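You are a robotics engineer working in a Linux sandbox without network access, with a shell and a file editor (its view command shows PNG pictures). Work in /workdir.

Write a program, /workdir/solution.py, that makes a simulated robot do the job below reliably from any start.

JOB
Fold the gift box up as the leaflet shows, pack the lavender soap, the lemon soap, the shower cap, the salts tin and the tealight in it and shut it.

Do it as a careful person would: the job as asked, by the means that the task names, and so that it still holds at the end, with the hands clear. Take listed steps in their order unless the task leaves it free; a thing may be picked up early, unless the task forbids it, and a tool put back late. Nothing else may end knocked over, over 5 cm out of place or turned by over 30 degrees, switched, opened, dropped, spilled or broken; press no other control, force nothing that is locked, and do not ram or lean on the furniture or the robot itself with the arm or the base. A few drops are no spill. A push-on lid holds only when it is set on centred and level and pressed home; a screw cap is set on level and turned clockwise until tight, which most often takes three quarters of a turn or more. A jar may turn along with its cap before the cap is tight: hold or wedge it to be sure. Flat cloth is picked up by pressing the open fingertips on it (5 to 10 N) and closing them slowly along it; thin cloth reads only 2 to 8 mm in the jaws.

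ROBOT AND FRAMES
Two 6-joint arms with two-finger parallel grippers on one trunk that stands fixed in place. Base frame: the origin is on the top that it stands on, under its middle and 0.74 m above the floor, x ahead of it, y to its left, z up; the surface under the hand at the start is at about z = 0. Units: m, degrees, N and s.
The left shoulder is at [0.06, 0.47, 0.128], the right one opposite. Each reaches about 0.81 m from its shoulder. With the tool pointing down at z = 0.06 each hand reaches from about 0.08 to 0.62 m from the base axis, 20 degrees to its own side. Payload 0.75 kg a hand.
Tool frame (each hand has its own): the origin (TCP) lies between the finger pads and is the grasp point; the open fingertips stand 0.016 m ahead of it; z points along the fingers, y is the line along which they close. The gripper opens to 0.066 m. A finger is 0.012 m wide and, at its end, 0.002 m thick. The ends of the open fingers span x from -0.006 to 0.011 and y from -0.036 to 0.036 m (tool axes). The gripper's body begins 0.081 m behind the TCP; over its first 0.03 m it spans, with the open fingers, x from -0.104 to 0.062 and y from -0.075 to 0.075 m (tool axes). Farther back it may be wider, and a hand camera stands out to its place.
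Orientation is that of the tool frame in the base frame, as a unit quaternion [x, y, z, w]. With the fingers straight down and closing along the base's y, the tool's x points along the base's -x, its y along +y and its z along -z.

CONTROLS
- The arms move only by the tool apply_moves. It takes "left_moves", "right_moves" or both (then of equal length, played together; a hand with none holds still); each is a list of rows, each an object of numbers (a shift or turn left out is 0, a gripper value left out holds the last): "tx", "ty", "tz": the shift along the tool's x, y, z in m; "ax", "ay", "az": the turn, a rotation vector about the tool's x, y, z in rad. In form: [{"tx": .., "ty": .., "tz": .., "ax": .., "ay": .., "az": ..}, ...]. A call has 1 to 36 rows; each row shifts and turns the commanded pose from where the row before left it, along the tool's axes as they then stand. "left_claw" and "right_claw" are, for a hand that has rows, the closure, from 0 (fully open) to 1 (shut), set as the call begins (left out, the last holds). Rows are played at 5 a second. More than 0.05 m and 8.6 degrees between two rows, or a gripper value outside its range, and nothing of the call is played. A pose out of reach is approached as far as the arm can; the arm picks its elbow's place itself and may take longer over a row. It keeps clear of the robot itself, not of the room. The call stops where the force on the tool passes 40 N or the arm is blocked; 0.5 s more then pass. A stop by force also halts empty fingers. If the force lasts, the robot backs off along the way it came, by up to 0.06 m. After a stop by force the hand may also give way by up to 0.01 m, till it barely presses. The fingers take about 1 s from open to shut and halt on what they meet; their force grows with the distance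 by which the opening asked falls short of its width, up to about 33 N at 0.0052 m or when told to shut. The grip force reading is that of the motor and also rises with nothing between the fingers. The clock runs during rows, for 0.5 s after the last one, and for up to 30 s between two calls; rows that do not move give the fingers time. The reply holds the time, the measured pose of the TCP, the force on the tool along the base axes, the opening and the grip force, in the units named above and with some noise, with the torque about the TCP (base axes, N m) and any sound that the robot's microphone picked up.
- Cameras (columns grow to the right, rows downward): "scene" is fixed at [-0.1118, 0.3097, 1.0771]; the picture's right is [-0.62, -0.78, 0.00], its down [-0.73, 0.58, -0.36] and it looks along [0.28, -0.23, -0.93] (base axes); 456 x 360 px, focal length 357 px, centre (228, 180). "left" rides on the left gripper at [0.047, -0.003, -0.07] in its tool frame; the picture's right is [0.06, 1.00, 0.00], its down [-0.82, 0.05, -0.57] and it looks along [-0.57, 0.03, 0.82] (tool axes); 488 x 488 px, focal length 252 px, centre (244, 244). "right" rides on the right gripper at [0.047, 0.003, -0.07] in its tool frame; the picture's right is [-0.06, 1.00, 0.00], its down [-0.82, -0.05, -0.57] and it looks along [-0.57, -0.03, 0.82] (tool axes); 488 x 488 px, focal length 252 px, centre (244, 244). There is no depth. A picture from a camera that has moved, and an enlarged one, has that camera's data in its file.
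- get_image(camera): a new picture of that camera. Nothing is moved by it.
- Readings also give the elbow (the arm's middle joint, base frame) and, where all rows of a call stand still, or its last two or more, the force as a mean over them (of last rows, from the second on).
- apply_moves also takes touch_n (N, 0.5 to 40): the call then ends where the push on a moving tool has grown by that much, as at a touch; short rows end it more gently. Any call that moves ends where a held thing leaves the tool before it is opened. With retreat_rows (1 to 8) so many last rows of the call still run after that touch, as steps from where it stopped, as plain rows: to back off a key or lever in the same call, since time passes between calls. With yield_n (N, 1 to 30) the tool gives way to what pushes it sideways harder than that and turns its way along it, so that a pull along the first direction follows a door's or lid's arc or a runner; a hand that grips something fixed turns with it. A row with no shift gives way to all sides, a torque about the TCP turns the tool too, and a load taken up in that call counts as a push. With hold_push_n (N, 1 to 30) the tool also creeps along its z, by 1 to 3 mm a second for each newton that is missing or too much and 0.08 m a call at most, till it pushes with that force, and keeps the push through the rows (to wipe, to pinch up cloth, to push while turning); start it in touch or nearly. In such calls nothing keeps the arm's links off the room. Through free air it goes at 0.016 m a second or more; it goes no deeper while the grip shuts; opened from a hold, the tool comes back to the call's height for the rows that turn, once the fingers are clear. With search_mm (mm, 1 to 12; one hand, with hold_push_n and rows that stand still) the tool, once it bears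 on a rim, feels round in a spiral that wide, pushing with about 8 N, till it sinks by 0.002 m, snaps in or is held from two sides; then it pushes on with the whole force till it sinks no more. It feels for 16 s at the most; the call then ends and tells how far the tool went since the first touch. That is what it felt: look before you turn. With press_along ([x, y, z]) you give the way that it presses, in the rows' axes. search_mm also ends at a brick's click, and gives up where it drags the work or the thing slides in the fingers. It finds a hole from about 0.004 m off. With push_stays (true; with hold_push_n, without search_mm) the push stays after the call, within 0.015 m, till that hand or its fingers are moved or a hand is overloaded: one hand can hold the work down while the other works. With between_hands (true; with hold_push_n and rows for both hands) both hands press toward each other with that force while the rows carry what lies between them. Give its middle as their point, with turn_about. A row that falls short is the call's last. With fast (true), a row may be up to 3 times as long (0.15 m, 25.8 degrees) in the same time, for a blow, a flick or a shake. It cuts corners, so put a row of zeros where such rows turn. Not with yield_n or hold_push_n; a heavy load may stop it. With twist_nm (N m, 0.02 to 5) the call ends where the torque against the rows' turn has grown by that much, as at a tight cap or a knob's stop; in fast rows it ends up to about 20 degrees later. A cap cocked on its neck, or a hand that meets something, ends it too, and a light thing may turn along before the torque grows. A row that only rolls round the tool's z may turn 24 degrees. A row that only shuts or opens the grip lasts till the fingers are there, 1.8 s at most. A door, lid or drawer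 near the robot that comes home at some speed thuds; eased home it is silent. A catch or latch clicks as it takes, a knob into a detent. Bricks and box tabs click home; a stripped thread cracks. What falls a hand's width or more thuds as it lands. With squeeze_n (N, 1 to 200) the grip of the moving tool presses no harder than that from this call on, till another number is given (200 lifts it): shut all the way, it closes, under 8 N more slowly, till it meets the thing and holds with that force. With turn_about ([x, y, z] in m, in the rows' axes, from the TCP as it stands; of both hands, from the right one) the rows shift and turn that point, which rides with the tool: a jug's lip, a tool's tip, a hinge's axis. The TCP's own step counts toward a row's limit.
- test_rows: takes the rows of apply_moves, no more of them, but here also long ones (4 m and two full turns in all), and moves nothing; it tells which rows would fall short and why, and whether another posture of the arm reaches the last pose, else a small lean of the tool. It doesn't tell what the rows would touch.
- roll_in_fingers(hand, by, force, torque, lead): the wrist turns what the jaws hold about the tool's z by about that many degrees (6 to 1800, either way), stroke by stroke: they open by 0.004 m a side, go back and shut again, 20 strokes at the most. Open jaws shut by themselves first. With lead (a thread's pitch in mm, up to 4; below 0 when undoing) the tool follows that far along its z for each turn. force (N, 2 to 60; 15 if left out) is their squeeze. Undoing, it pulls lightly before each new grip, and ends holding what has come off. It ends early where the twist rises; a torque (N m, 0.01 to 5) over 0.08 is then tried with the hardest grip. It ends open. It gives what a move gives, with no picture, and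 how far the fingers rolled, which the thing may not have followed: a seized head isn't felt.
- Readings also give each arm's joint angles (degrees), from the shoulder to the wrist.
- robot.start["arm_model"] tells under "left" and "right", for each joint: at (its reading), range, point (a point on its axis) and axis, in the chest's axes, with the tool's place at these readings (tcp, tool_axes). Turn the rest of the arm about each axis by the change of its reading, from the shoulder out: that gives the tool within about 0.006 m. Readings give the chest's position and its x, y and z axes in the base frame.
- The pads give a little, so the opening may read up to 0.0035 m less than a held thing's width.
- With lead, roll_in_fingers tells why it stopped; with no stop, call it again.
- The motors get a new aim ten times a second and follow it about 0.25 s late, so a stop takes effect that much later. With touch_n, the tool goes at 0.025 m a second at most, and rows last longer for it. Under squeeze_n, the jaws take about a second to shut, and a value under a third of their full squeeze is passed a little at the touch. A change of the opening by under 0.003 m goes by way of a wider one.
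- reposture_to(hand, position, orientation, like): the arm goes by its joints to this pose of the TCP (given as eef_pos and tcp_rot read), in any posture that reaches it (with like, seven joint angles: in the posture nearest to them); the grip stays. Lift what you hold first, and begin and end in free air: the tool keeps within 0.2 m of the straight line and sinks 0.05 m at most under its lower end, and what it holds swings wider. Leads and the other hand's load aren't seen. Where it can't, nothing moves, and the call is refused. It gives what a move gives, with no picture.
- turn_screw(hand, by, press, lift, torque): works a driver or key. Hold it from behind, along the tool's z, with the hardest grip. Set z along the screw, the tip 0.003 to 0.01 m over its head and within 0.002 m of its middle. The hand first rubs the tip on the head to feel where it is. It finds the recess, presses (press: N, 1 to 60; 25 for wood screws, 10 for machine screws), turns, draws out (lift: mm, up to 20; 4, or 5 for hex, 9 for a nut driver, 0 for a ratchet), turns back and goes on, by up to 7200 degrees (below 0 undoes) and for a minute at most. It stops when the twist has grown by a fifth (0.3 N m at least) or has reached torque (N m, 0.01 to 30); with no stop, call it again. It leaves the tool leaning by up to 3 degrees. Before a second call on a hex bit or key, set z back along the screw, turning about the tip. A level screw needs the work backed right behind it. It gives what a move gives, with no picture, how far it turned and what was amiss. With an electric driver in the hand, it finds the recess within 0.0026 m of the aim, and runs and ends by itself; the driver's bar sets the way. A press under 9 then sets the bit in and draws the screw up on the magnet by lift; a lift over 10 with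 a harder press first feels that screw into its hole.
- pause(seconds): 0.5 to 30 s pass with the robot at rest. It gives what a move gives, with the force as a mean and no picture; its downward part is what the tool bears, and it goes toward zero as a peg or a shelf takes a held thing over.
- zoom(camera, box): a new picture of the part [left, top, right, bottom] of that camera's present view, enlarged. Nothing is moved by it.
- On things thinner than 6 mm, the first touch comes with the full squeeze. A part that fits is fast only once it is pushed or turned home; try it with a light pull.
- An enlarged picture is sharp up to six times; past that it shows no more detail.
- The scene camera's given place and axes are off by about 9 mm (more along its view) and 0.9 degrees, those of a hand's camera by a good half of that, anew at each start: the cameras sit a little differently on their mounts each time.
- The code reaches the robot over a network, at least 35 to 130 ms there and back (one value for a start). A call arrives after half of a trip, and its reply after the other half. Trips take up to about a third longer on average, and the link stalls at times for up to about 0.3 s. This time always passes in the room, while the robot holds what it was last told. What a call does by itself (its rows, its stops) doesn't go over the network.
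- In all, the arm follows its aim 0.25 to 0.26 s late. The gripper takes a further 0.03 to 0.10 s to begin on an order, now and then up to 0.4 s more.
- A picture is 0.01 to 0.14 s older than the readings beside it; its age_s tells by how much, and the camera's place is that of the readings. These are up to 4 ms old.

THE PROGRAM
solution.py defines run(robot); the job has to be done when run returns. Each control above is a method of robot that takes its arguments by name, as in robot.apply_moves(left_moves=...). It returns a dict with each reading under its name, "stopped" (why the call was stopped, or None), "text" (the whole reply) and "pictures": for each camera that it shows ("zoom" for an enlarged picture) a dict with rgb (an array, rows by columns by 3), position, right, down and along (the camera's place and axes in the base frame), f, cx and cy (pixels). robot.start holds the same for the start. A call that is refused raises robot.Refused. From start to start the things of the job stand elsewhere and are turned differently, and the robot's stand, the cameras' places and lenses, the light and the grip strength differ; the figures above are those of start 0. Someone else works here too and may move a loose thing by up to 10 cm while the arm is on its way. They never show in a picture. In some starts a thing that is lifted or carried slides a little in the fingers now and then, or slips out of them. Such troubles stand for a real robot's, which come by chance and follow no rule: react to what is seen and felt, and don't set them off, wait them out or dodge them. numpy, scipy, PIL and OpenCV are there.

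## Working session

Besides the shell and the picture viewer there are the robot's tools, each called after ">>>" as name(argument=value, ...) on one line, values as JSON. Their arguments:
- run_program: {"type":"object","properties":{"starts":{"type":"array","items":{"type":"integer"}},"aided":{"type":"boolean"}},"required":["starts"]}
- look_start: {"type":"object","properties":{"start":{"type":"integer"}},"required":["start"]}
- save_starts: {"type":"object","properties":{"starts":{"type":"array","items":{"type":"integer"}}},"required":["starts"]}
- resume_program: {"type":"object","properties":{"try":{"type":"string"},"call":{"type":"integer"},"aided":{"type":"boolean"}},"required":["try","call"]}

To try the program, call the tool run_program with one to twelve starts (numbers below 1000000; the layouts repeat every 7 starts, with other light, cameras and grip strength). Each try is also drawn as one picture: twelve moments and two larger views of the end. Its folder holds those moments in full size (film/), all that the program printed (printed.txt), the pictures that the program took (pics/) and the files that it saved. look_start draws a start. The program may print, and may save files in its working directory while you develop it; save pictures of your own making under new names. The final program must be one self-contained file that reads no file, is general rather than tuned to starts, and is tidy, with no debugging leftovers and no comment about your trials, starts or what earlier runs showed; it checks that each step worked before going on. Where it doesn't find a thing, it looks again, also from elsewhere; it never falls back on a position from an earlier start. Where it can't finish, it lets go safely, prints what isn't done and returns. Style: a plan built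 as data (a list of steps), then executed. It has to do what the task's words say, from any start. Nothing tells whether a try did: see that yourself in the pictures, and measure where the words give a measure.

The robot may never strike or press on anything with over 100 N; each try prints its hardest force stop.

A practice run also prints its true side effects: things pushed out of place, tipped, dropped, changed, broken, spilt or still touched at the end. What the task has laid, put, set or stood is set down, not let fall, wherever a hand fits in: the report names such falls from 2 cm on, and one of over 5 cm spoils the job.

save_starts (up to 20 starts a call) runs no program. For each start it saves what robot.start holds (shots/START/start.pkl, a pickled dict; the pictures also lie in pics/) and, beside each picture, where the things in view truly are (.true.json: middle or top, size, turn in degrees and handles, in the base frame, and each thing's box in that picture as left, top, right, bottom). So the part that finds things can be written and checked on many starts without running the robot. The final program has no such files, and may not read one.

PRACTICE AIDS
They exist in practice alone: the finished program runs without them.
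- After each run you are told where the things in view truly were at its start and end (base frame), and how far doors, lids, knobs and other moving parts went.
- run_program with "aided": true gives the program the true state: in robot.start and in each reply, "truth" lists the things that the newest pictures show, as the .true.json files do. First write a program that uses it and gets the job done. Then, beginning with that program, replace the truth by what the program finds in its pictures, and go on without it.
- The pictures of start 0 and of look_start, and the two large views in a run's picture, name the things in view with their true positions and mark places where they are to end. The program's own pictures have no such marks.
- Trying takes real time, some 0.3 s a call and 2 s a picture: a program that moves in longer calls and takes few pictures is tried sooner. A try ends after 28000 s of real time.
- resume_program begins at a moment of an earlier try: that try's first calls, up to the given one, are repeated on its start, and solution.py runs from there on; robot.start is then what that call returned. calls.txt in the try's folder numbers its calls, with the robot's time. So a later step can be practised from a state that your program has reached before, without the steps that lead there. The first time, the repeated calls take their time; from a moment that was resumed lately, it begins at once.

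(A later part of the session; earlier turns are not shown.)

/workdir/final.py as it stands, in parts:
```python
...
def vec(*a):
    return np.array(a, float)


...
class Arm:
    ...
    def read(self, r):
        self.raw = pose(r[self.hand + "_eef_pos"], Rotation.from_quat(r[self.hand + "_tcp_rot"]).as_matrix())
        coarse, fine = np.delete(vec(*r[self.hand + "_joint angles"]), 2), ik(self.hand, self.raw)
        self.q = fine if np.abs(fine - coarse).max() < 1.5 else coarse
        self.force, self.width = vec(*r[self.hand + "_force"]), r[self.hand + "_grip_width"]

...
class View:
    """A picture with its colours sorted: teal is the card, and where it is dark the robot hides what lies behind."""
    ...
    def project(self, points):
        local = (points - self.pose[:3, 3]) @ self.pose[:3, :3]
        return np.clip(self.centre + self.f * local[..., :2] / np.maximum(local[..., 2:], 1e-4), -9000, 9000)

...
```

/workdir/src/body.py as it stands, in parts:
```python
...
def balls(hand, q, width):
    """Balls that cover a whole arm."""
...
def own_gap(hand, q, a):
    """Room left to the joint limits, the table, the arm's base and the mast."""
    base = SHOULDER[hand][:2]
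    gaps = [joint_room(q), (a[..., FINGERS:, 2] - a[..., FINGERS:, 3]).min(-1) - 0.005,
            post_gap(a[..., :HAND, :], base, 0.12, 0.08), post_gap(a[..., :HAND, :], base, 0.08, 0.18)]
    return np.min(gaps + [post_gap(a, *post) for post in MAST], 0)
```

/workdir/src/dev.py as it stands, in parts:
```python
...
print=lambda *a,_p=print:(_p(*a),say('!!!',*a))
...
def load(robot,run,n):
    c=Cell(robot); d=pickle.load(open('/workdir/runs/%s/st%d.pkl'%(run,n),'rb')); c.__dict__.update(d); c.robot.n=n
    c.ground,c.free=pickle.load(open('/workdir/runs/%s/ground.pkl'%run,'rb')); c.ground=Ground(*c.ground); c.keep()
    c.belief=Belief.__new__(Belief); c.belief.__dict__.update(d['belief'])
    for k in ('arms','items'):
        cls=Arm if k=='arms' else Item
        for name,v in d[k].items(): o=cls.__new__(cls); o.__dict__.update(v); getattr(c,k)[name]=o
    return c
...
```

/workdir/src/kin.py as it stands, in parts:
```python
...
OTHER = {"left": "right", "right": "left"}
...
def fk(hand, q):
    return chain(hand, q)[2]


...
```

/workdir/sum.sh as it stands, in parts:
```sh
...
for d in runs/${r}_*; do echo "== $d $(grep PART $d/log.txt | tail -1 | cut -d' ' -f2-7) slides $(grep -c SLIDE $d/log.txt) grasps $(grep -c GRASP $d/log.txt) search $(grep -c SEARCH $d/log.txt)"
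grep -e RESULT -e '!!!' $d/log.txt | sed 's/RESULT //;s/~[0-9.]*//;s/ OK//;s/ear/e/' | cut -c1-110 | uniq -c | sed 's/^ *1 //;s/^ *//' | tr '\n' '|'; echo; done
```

```bash
cd /workdir; cat src/find.py
```

```text
# ---------------------------------------------------------------- finding things
COMPASS = (turn(2, np.arange(360)) @ X)[:, :2]


def search(score, tries, spread, chance, rounds=6, keep=12):
    """Improve on some tries by scattering new ones ever closer round the best; returns the best ones and their scores."""
    scores = np.concatenate([score(chunk) for chunk in np.array_split(tries, len(tries) // 1000 + 1)])
    for k in range(rounds):
        best = np.argsort(-scores)[:keep]
        new = np.repeat(tries[best], 12, 0)
        new += chance.normal(size=new.shape) * spread * 0.6 ** k
        tries, scores = np.r_[tries[best], new], np.r_[scores[best], score(new)]
    return tries[scores.argmax()], scores.max()


def seek_box(views, angles, near, spread, chance):
    """The pose of the box (x, y, yaw), within a spread of a given one, that best covers the teal in these views."""
    tries = near + spread * chance.uniform(-1, 1, (int(np.prod(spread / vec(0.012, 0.012, 4))) + 200, 3))
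    points = card_points(angles)
    points = points[chance.permutation(len(points))[:200]]
    fields = [cv2.GaussianBlur(view.clear * (2.5 * view.teal - 1.5), (0, 0), 1.5) for view in views]

    def score(tries):
        placed = apply(flat(*tries.T), points)
        return sum(sample(field, view.project(placed)).mean(1) for view, field in zip(views, fields))
    return search(score, tries, vec(0.015, 0.015, 5), chance, 7, 25)[0]


def likeness(view, item):
    """How much each pixel looks like the item; for the white one, how light it is."""
    hue, saturation, value = np.moveaxis(view.hsv, 2, 0)
    if item.hue is None:
        return 10 * np.log(view.rgb.min(2) + 20)
    off = np.abs((hue - item.hue + 180) % 360 - 180)
    return ramp(off, 22, 12) * ramp(saturation / item.saturation, 0.25, 0.65) * ramp(value, 0.15, 0.25)


def outline_match(view, field, item, poses):
    """For each pose of an item: how well its outline fits a view, summed over the outline, and how much of it is seen."""
    eye = apply(np.linalg.inv(poses), view.pose[:3, 3])
    facing = ((eye[:, None] - item.rim) * item.normals).sum(-1) > 0
    rim = item.rim + (item.size[2] - item.skirt * facing)[..., None] * Z
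    least = 1.2 * np.linalg.norm(eye[0]) / view.f
    gaps = np.maximum(vec(0.001, 0.003, 0.006), least)[:, None, None, None] * item.normals
    inner, outer = (view.project(apply(poses, rim + s * gaps)) for s in (-1, 1))
    seen = sample(view.clear, inner) * sample(view.clear, outer)
    fit = np.clip(sample(field, inner) - sample(field, outer), -1, 1)
    if item.hue is None:
        fit -= ramp(sample(view.hsv[..., 1], inner), 0.15, 0.3)
    else:
        fit = 0.75 * fit + 0.25 * ramp(np.linalg.norm(sample(view.rgb, inner) - sample(view.rgb, outer), axis=-1), 10, 70)
    return (fit * seen).mean((0, 2)), seen.mean((0, 2))


def fit_item(views, item, near, spread, chance, count=300):
    """The pose near a given one (within spread: x, y, turn, z) at which an item fits the views best, and how well."""
    fields = [likeness(view, item) for view in views]

    def placed(tries):
        return near @ pose(tries[:, [0, 1, 3]], turn(2, tries[:, 2]))

    def score(tries):
        fit, seen = np.sum([outline_match(view, field, item, placed(tries)) for view, field in zip(views, fields)], 0)
        return fit / np.maximum(seen, 0.6 * len(views) ** 0.5) - 0.01 * ((tries / (spread + 1e-9)) ** 2)[:, [0, 1, 3]].sum(1)
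    spread = vec(*spread) * (1, 1, not item.round, 1)
    best, quality = search(score, spread * chance.uniform(-1, 1, (count, 4)), np.minimum(spread, (0.004, 0.004, 10, 0.004)), chance, 7, 6)
    return placed(best[None])[0], quality


def in_sight(view, item, card):
    """Whether neither the robot nor the card hides an item."""
    uv = view.project(apply(item.pose, 1.3 * item.rim + item.size[2] * Z))
    return sample(view.clear, uv).min() > 0.9 and cdist(uv, view.project(card)).min() > 6


def from_above(view, image, height=0.0):
    """A picture's values for the cells of the grid."""
    return sample(image, view.project(np.dstack([GRID, np.full(GRID.shape[:2], height)])))


def seek_item(views, item, allowed, chance):
    """The pose on the allowed cells at which an item fits the views best, and how well."""
    reach = item.size[1] / 2 - 0.006, np.linalg.norm(item.rim, axis=1).max() + 0.006
    rings = np.rint(vec(*reach)[:, None, None] * (turn(2, np.arange(0, 360, 30)) @ X)[:, :2] / CELL).astype(int)
    fit, seen = 0, 0
    for view in views:
        field, clear = (from_above(view, image, item.size[2]) for image in (likeness(view, item), view.clear))
        for steps in zip(*rings):
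            (inner, a), (outer, b) = ([np.roll(image, -step, (0, 1)) for image in (field, clear)] for step in steps)
            fit, seen = fit + np.clip(inner - outer, -1, 1) * a * b, seen + a * b
    total = np.where(allowed, fit / (seen + 12), -1)
    total[total < ndimage.maximum_filter(total, 9)] = -1
    peaks = GRID.reshape(-1, 2)[np.argsort(-total.ravel())[:4 if item.hue is None else 1]]
    return max((fit_item(views, item, pose((*xy, 0)), (0.012, 0.012, 90, 0), chance, 120) for xy in peaks), key=lambda fit: fit[1])


def stamp(balls, margin):
    """The cells that lie under some balls."""
    mask = np.zeros(GRID.shape[:2], "u1")
    for x, y, _, radius in balls:
        cv2.circle(mask, np.int32((vec(x, y) - CORNER)[::-1] / CELL + 0.5).tolist(), round((radius + margin) / CELL), 1, -1)
    return mask > 0


def hull(mask):
    return cv2.fillConvexPoly(np.zeros(mask.shape, "u1"), cv2.convexHull(cv2.findNonZero(np.uint8(mask))), 1) > 0


def share(views, masks):
    """For each cell, in what share of the views that see it a mask holds; one half where none does."""
    seen = [from_above(view, view.clear) > 0.9 for view in views]
    return (sum(a * b for a, b in zip(seen, masks)) + 0.05) / (sum(seen) + 0.1)


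def morph(mask, how, size):
    return cv2.morphologyEx(np.uint8(mask), how, disc(size)) > 0


def map_table(views, middle):
    """The table: the plain stretch round a point on it, up to the straight edges beyond which the floor shows."""
    plain = share(views, [from_above(view, view.hsv[..., 1]) < 0.16 for view in views])
    floor = share(views, [from_above(view, ramp(view.hsv[..., 1], 0.2, 0.24) * (1 - view.teal)) for view in views])
    floor = morph(floor > 0.55, cv2.MORPH_OPEN, 13)
    labels, _ = ndimage.label(morph(plain > 0.7, cv2.MORPH_OPEN, 7))
    near = labels[np.linalg.norm(GRID - middle, axis=-1) < 0.3]
    table = ndimage.binary_fill_holes(hull(np.isin(labels, near[near > 0])) & ~floor)
    border = table & morph(floor & ~table, cv2.MORPH_DILATE, 5)
    for _ in range(4):
        ahead = np.rint((GRID[border] - middle) @ COMPASS.T / CELL).astype(int)
        votes = np.array([np.bincount(a[a > 0], minlength=300) for a in ahead.T])
        way, steps = np.unravel_index(votes.argmax(), votes.shape)
        if votes.max() > 45:
            beyond = (GRID - middle) @ COMPASS[way] - steps * CELL
            table, border = table & (beyond < CELL), border & (beyond < -3 * CELL)
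    return table


def map_things(views, table, known, middle):
    """How high things stand that are not known; a large one is taken to slope back, away from the middle."""
    masks, inner = [], ~known & (depth(table) > 0.02)
    for view in views:
        sharp = cv2.morphologyEx(np.log(view.rgb.min(2) + 20), cv2.MORPH_GRADIENT, disc(3)) > 0.13
        marks = from_above(view, np.maximum(sharp, view.teal) * cv2.erode(view.clear, disc(5))) > 0.4
        masks.append(morph(marks & inner, cv2.MORPH_CLOSE, 11))
    things, traces = (morph((share(views, masks) > least) & inner, cv2.MORPH_OPEN, 5) for least in (0.55, 0.3))
    labels, _ = ndimage.label(things)
    large = things & (np.bincount(labels.ravel())[labels] > 300)
    large = traces & morph(large, cv2.MORPH_DILATE, 61) & (depth(~things | large) > 0.04) | large
    groups, count = ndimage.label(morph(large, cv2.MORPH_DILATE, 31))
    height = np.where(morph(things, cv2.MORPH_DILATE, 3), 0.05, -1.0)
    for k in range(1, count + 1):
        cells = morph(hull(large & (groups == k)), cv2.MORPH_DILATE, 3)
        ahead = (GRID[cells] - middle) @ COMPASS.T
        height[cells] = np.minimum(0.06 + 1.4 * (ahead[:, ahead.min(0).argmax()] - ahead.min(0).max()), 0.3)
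    return height
```

```bash
cd /workdir; sed -n '/\* 412 left/,/\* 417 left/p' runs/080_start3/log.txt | cut -c1-110;  sed -n '/\* 480 left/,/STEP raise/p' runs/080_start3/log.txt | grep -e GRASP -e PULL -e pulled -e sees -e SLIDE| cut -c1-60 | tr '\n' '|'; sed -n '/\* 480 left/,/pulled/p' runs/080_start3/log.txt | cut -c1-110; sed -n '/\* 480 left/,/STEP raise/p' runs/080_start3/log.txt | grep -B7 -m1 'sees True 0.[89]'| cut -c1-110
```

```text
 * 412 left x1 0.75 box 205 -127 -5 e(5 1 -0.8) back ear-=85~16(-19.3) 0s
 * sees True 0.55 lav(8 2 0 -1)
  413 l t886 at -111 473 22 err -0.3 0.1 0.6 F 0 -1 1 w0.2    
  414 l t891 at -41 412 22 err 0.8 -3.2 0.4 F -1 1 -1 w0.2    
  415 l t893 at -42 413 85 err -0.1 -1.8 3.2 F 1 -1 -2 w0.2    
 * 417 left x2 0.94 box 205 -128 -5 e(5 0 -0.8) back ear-=85~16(-19.3) 2s
 * sees True 0.49 lav(8 2 0 -2)| * sees False 0.05 lav(68 -60 0 -2)|  pulled 136 350|PULL lavender soap 136 350| * sees True 0.54 lav(8 1 0 -2)| * sees False 0.19 lav(57 -49 0 -2)|  pulled 152 336|GRASP lavender soap left to 159 -88| * sees True 0.98 lav(9 0 0 -1)| * sees True 0.92 lav(7 0 -4 -0)| * sees True 0.79 lav(6 0 -1 -0)|GRASP tealight left to -130 290| * sees True 1.00 tea(8 3 0 0)| * sees True 0.76 tea(5 1 -6 0)| * sees True 1.00 tea(9 2 0 0)|SLIDE to 164 -50 0|GRASP shower cap left to 120 -80| * sees True 0.47 sho(8 -1 0 -1)| * sees True 0.88 sho(6 0 -3 -0)| * sees True 1.00 sho(7 1 -2 -1)|GRASP lemon soap left to 211 -12| * sees True 1.00 lem(9 3 0 -1)| * sees True 0.88 lem(8 -1 -3 -0)| * sees True 0.98 lem(8 2 -1 -0)|GRASP salts tin left to 186 -76| * sees True 0.96 sal(9 3 0 0)| * sees True 0.88 sal(8 -1 -1 0)| * sees True 0.99 sal(7 2 -2 0)|GRASP tealight left to 237 -80| * sees True 1.00 tea(10 2 0 0)| * sees True 0.93 tea(6 -2 -7 0)| * sees True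 1.00 tea(7 0 -2 0)| * 480 left x1 0.74 box 207 -128 -4 e(7 0 -0.4) wing+=100~5(93.0) back ear-=86~17(-19.3) 1s
 * sees True 0.49 lav(8 2 0 -2)
  481 l t1002 at -112 476 21 err -2.6 1.5 -1.2 F -1 2 2 w0.0    
  482 l t1006 at -40 414 20 err 0.9 -1.8 -1.7 F -1 2 0 w0.0    
  483 l t1008 at -40 414 81 err 0.8 -2 -0.6 F 0 -1 -1 w0.0    
 * 485 left x2 0.93 box 207 -128 -4 e(7 0 -0.3) wing+=101~5(93.0) back ear-=86~17(-19.3) 2s
 * sees False 0.05 lav(68 -60 0 -2)
SEARCH lavender soap lav(68 -60 0 -2)
  found 0.93 lav(7 1 0 -0)
  pulled 136 350
 * sees False 0.19 lav(57 -49 0 -2)
SEARCH lavender soap lav(57 -49 0 -2)
  found 0.91 lav(8 1 0 -1)
  pulled 152 336
GRASP lavender soap left to 159 -88
  499 l t1028 at -90 459 63 err -0.6 -0.2 -1.9 F 0 -2 -1 w65.7    
 * 500 left x1 0.93 box 207 -127 -5 e(7 1 -0.6) wing+=94~2(93.0) back ear-=86~17(-19.3) 1s
 * sees True 0.98 lav(9 0 0 -1)
```

```bash
cd /workdir; cat > tmp/q.py <<'E'
import pickle
exec(open('/workdir/src/kin.py').read()); exec(open('/workdir/src/body.py').read())
np.set_printoptions(precision=3,suppress=True,linewidth=170)
for run,n,h in (('080_start6',53,'left'),('080_start1',159,'right'),('080_start0',191,'left')):
    d=pickle.load(open(f'runs/{run}/st{n}.pkl','rb')); A=d['arms']; q=A[h]['q']; o=A[OTHER[h]]
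    a=balls(h,q,A[h]['width']); b=balls(OTHER[h],o['q'],o['width'])
    D=cdist(a[:,:3],b[:,:3])-a[:,3:]-b[:,3]
    print(run,q,fk(h,q)[:3,3],'own',own_gap(h,q,a),'other',D.min(),np.unravel_index(D.argmin(),D.shape),'offs',A[h]['offset'])
E
python3 tmp/q.py
```

```text
080_start6 [ 85.236  47.273  40.443 -10.616  71.165 -76.282] [ 0.147 -0.158  0.116] own 0.02934071976904979 other 0.0003607196676177274 (np.int64(13), np.int64(15)) offs [-2.01   0.102  0.002  3.414  2.4   -3.252]
080_start1 [ 77.049 -25.659 142.877   0.69   63.044 174.923] [ 0.1   -0.284  0.087] own -0.005846922152433592 other 0.18522983345348978 (np.int64(14), np.int64(10)) offs [-0.052 -0.401  0.353  0.046 -0.026 -0.944]
080_start0 [107.888   9.49  112.788  -6.094  57.682   6.674] [-0.034  0.119  0.055] own 0.016184895936581442 other 0.09025982029554701 (np.int64(10), np.int64(14)) offs [-2.918 -0.566  0.839  6.018 -0.282  1.129]
```

```bash
cd /workdir; for s in 2 3; do echo == $s; awk '/PART front [0-9]/{p=1} p{print; n++} /RESULT front 9/{if(p)exit}' runs/080_start$s/log.txt | sed 's/  */ /g;s/[a-z]* ear[+-]=[^ ]* //g;s/side[+-]=[^ ]* //g' | tail -24 | awk '!/w0\.[012]/' | cut -c1-100; done; grep -B3 -A3 -m1 'stopped in row 4' runs/080_start5/log.txt | cut -c1-100
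```

```text
== 2
 326 l t678 at -1 -177 33 err 0.5 0.8 2.6 F 2 -3 0 w66.0 
 327 l t680 at -3 -167 17 err -0.6 0.4 1.9 F 1 -3 -1 w66.0 
 328 l t682 at -2 -136 71 err -0.1 -0.6 2.6 F -1 -3 -1 w66.0 
 329 l t684 at -4 -62 93 err -1.9 -1.4 6.3 F 1 -3 2 w66.0 
 330 l t686 at -2 -33 67 err 0.3 2.6 5.6 F -1 -2 6 w65.9 
 332 l t693 at -1 -156 120 err 0.8 0 0.7 F -3 2 1 w65.8 
 * 333 left x1 0.93 box 190 -58 162 e(5 3 0.5) front=47~1(47.1) top=43~4(39.8) 1s
 334 l t696 at 1 -177 63 err 2.6 -0.8 1.1 F 2 0 0 w44.7 
 335 l t698 at -2 -111 61 err 0.1 0.7 5.3 F 1 -2 2 w45.1 
 336 l t700 at -3 -74 56 err -1.2 -0.7 4.7 F 0 -3 2 w45.1 
 337 l t702 at -4 -74 51 err -1.5 0 8.2 F 1 -4 2 w40.0 
 338 l t704 at -4 -74 48 err -1.7 1.5 14.1 F 2 -7 5 w36.3 
 339 l t705 at -4 -77 19 err -2.1 0.9 10.8 F -2 0 7 w30.7 
 340 l t707 at -5 -82 18 err -2.4 2 9.9 F -3 2 0 w21.3 
 341 l t708 at -5 -83 18 err -2.2 5.9 10.1 F -7 9 10 w19.5 
 342 l t713 at -4 -88 18 err -1.9 1 9.5 F -3 3 7 w8.2 CLICKCLICK 
 343 l t715 at -2 -90 13 err 0 -0.4 3.6 F 0 1 0 w26.5 
 344 l t717 at -2 -90 85 err 0.5 -0.1 4.9 F 0 0 0 w26.5 
 * 345 left x1 0.85 box 189 -54 162 e(4 7 0.8) front=95~0(89.5) top=81~3(80.6) inner=99~3(98.6) 0s
RESULT front 95.2~0.4 89.5 OK
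== 3
 271 r t593 at 25 -167 16 err 0.7 0.9 0.2 F -1 -2 0 w66.0 
 272 r t595 at 23 -136 67 err -1.3 -0.4 -2.4 F 0 -2 -2 w66.0 
 273 r t597 at 25 -62 86 err 1.3 -1.2 -0.2 F 0 -5 1 w66.0 
 274 r t599 at 25 -37 62 err 0.5 -1.6 0.5 F 2 -2 6 w66.0 
 276 r t606 at 22 -156 118 err -1.8 -0.8 -1 F 1 1 0 w66.0 
 * 277 right x1 0.94 box 200 -125 -5 e(5 0 0.4) front=48~2(46.9) top=49~4(49.3) inner=8~4(8.6) 1s
 278 r t609 at 22 -178 60 err -1.4 -1.5 -1.7 F -2 0 0 w45.1 
 279 r t611 at 24 -111 56 err 0.3 0.2 0.3 F 0 -3 2 w45.1 
 280 r t613 at 25 -78 48 err 1.2 -4.1 -2.8 F 0 -10 3 w46.7 
 281 r t615 at 25 -76 42 err 1 -2.4 -0.4 F 1 -6 2 w40.4 
 282 r t617 at 25 -78 37 err 1 -2.1 3 F -1 -7 6 w36.3 
 284 r t619 at 23 -79 14 err -1.1 -0.1 6.3 F -2 -6 4 w31.2 
 284 r t619 at 23 -79 14 err -1.1 -0.1 6.3 F -2 -6 4 w31.2 
 285 r t621 at 24 -83 13 err -0.1 1.9 5.2 F -1 0 7 w22.4 
 286 r t623 at 25 -86 15 err 0.6 3.1 6.6 F -2 -1 0 w14.9 
 287 r t628 at 25 -89 13 err 0.7 0.4 5.1 F 0 2 2 w7.9 CLICKCLICK 
 288 r t629 at 24 -89 13 err 0.2 0.8 4 F -1 -1 -1 w26.2 
 289 r t631 at 25 -89 87 err 0.5 0.6 7.4 F 0 0 0 w26.2 
 * 290 right x1 0.85 box 202 -127 -6 e(6 -2 -1.0) front=95~0(89.5) top=81~3(81.5) inner=99~3(97.6) 0
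RESULT front 94.6~0.3 89.5 OK
  334 l t724 at -25 -73 63 err -0.6 0.4 12.5 F 5 -9 10 w45.8    
  335 l t726 at -26 -73 55 err -1.8 0.6 12.4 F 4 -4 6 w40.1    
  336 l t728 at -26 -74 54 err -1.9 1.4 19.8 F 6 -8 10 w36.2    
  337 l t729 at -27 -78 54 err -2 0.2 46.1 F 3 -7 -2 w33.0 stopped in row 4 (left hand): the force o
!!! stand the front wall up and roll it over: stopped in row 4 (left hand): the force on the tool pa
  338 l t732 at -27 -78 129 err -0.6 0.2 5.2 F 1 -1 -1 w32.4    
  339 r t734 at -24 54 73 err -0.4 -1.3 -0.4 F 1 1 -2 w0.1    
```

```bash
cd /workdir; cat > tmp/q.py <<'E'
exec(open('/workdir/tmp/vis.py').read())
ims=[]
for run,n in (('080_start3',634),('080_start3',635),('080_start3',625)):
    cam,pic,T=pickle.load(open(f'runs/{run}/pic{n}.pkl','rb')); im=np.ascontiguousarray(pic['rgb'][...,::-1]); v=View(cam,pic)
    print(cam,{k[9:]:t['now'] for k,t in T.items() if 'now' in t})
    if cam=='scene':
        for z in np.arange(0,1,.05):
            cv2.circle(im,np.int32(v.project(vec(0,0,z))).tolist(),2,(0,0,255),-1); cv2.circle(im,np.int32(v.project(vec(.033-.33*z,0,z))).tolist(),2,(0,255,0),-1)
    ims.append(cv2.resize(im,None,fx=488/im.shape[0],fy=488/im.shape[0]))
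cv2.imwrite('tmp/a.png',np.hstack(ims))
E
python3 tmp/q.py
```

```text
right {'lid': 61.6, 'right lid wing': 90.0, 'lid flap': 23.3, 'wall top': 85.0, 'right side': 89.2, 'front wall': 89.4, 'right back ear': 89.1, 'inner wall': 94.2, 'left lid wing': 88.6}
scene {'lid': 61.7, 'right lid wing': 90.0, 'lid flap': 23.3, 'wall top': 85.0, 'right side': 89.2, 'front wall': 89.4, 'right back ear': 89.1, 'inner wall': 94.2, 'left lid wing': 88.6}
right {'lid': 60.8, 'right lid wing': 90.0, 'lid flap': 53.8, 'right side': 89.1, 'wall top': 81.8, 'right back ear': 90.9, 'back wall': 90.5, 'front wall': 89.5, 'inner wall': 97.3}
```

View /workdir/tmp/a.png

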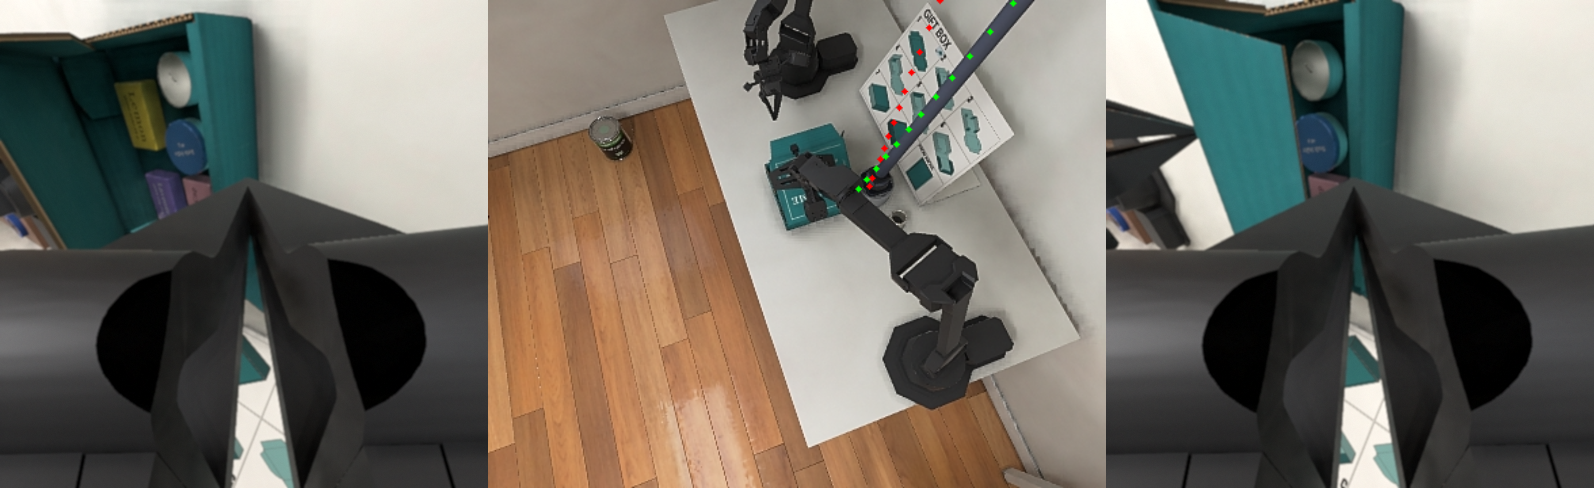

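```bash
cd /workdir; ls; wc -l src/*.py; cat mk.sh dry.sh sum.sh
```

```text
dry.sh
final.py
lib0.py
mk.sh
old
pics
runs
shots
show.sh
solution.py
src
start0
sum.sh
tmp
    92 src/arm.py
   183 src/belief.py
    64 src/body.py
    89 src/card.py
   185 src/cell.py
    98 src/dev.py
   157 src/find.py
    42 src/ground.py
    31 src/item.py
   242 src/jobs.py
   157 src/kin.py
   158 src/motion.py
   203 src/ops.py
    74 src/plan.py
   299 src/stage.py
   153 src/view.py
  2227 total
cd /workdir/src; cat kin.py body.py card.py item.py ground.py arm.py jobs.py motion.py stage.py ops.py view.py belief.py find.py cell.py plan.py > ../final.py; cat ../final.py dev.py - > ../solution.py
# dry runs on the stand-in robot
for n in ${@:-4 0}; do (timeout 560 python3 tmp/fake.py $n > /tmp/o$n 2>&1; echo "== $n"; tail -5 /tmp/o$n | cut -c1-200; grep -A30 Traceback /tmp/fake$n/log.txt | grep -v '\^' | tail -7 | cut -c1-170) & done; wait
# summary of the newest run (or run $1)
r=${1:-$(ls runs | tail -1 | cut -d_ -f1)}
for d in runs/${r}_*; do echo "== $d $(grep PART $d/log.txt | tail -1 | cut -d' ' -f2-7) slides $(grep -c SLIDE $d/log.txt) grasps $(grep -c GRASP $d/log.txt) search $(grep -c SEARCH $d/log.txt)"
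grep -e RESULT -e '!!!' $d/log.txt | sed 's/RESULT //;s/~[0-9.]*//;s/ OK//;s/ear/e/' | cut -c1-110 | uniq -c | sed 's/^ *1 //;s/^ *//' | tr '\n' '|'; echo; done
```

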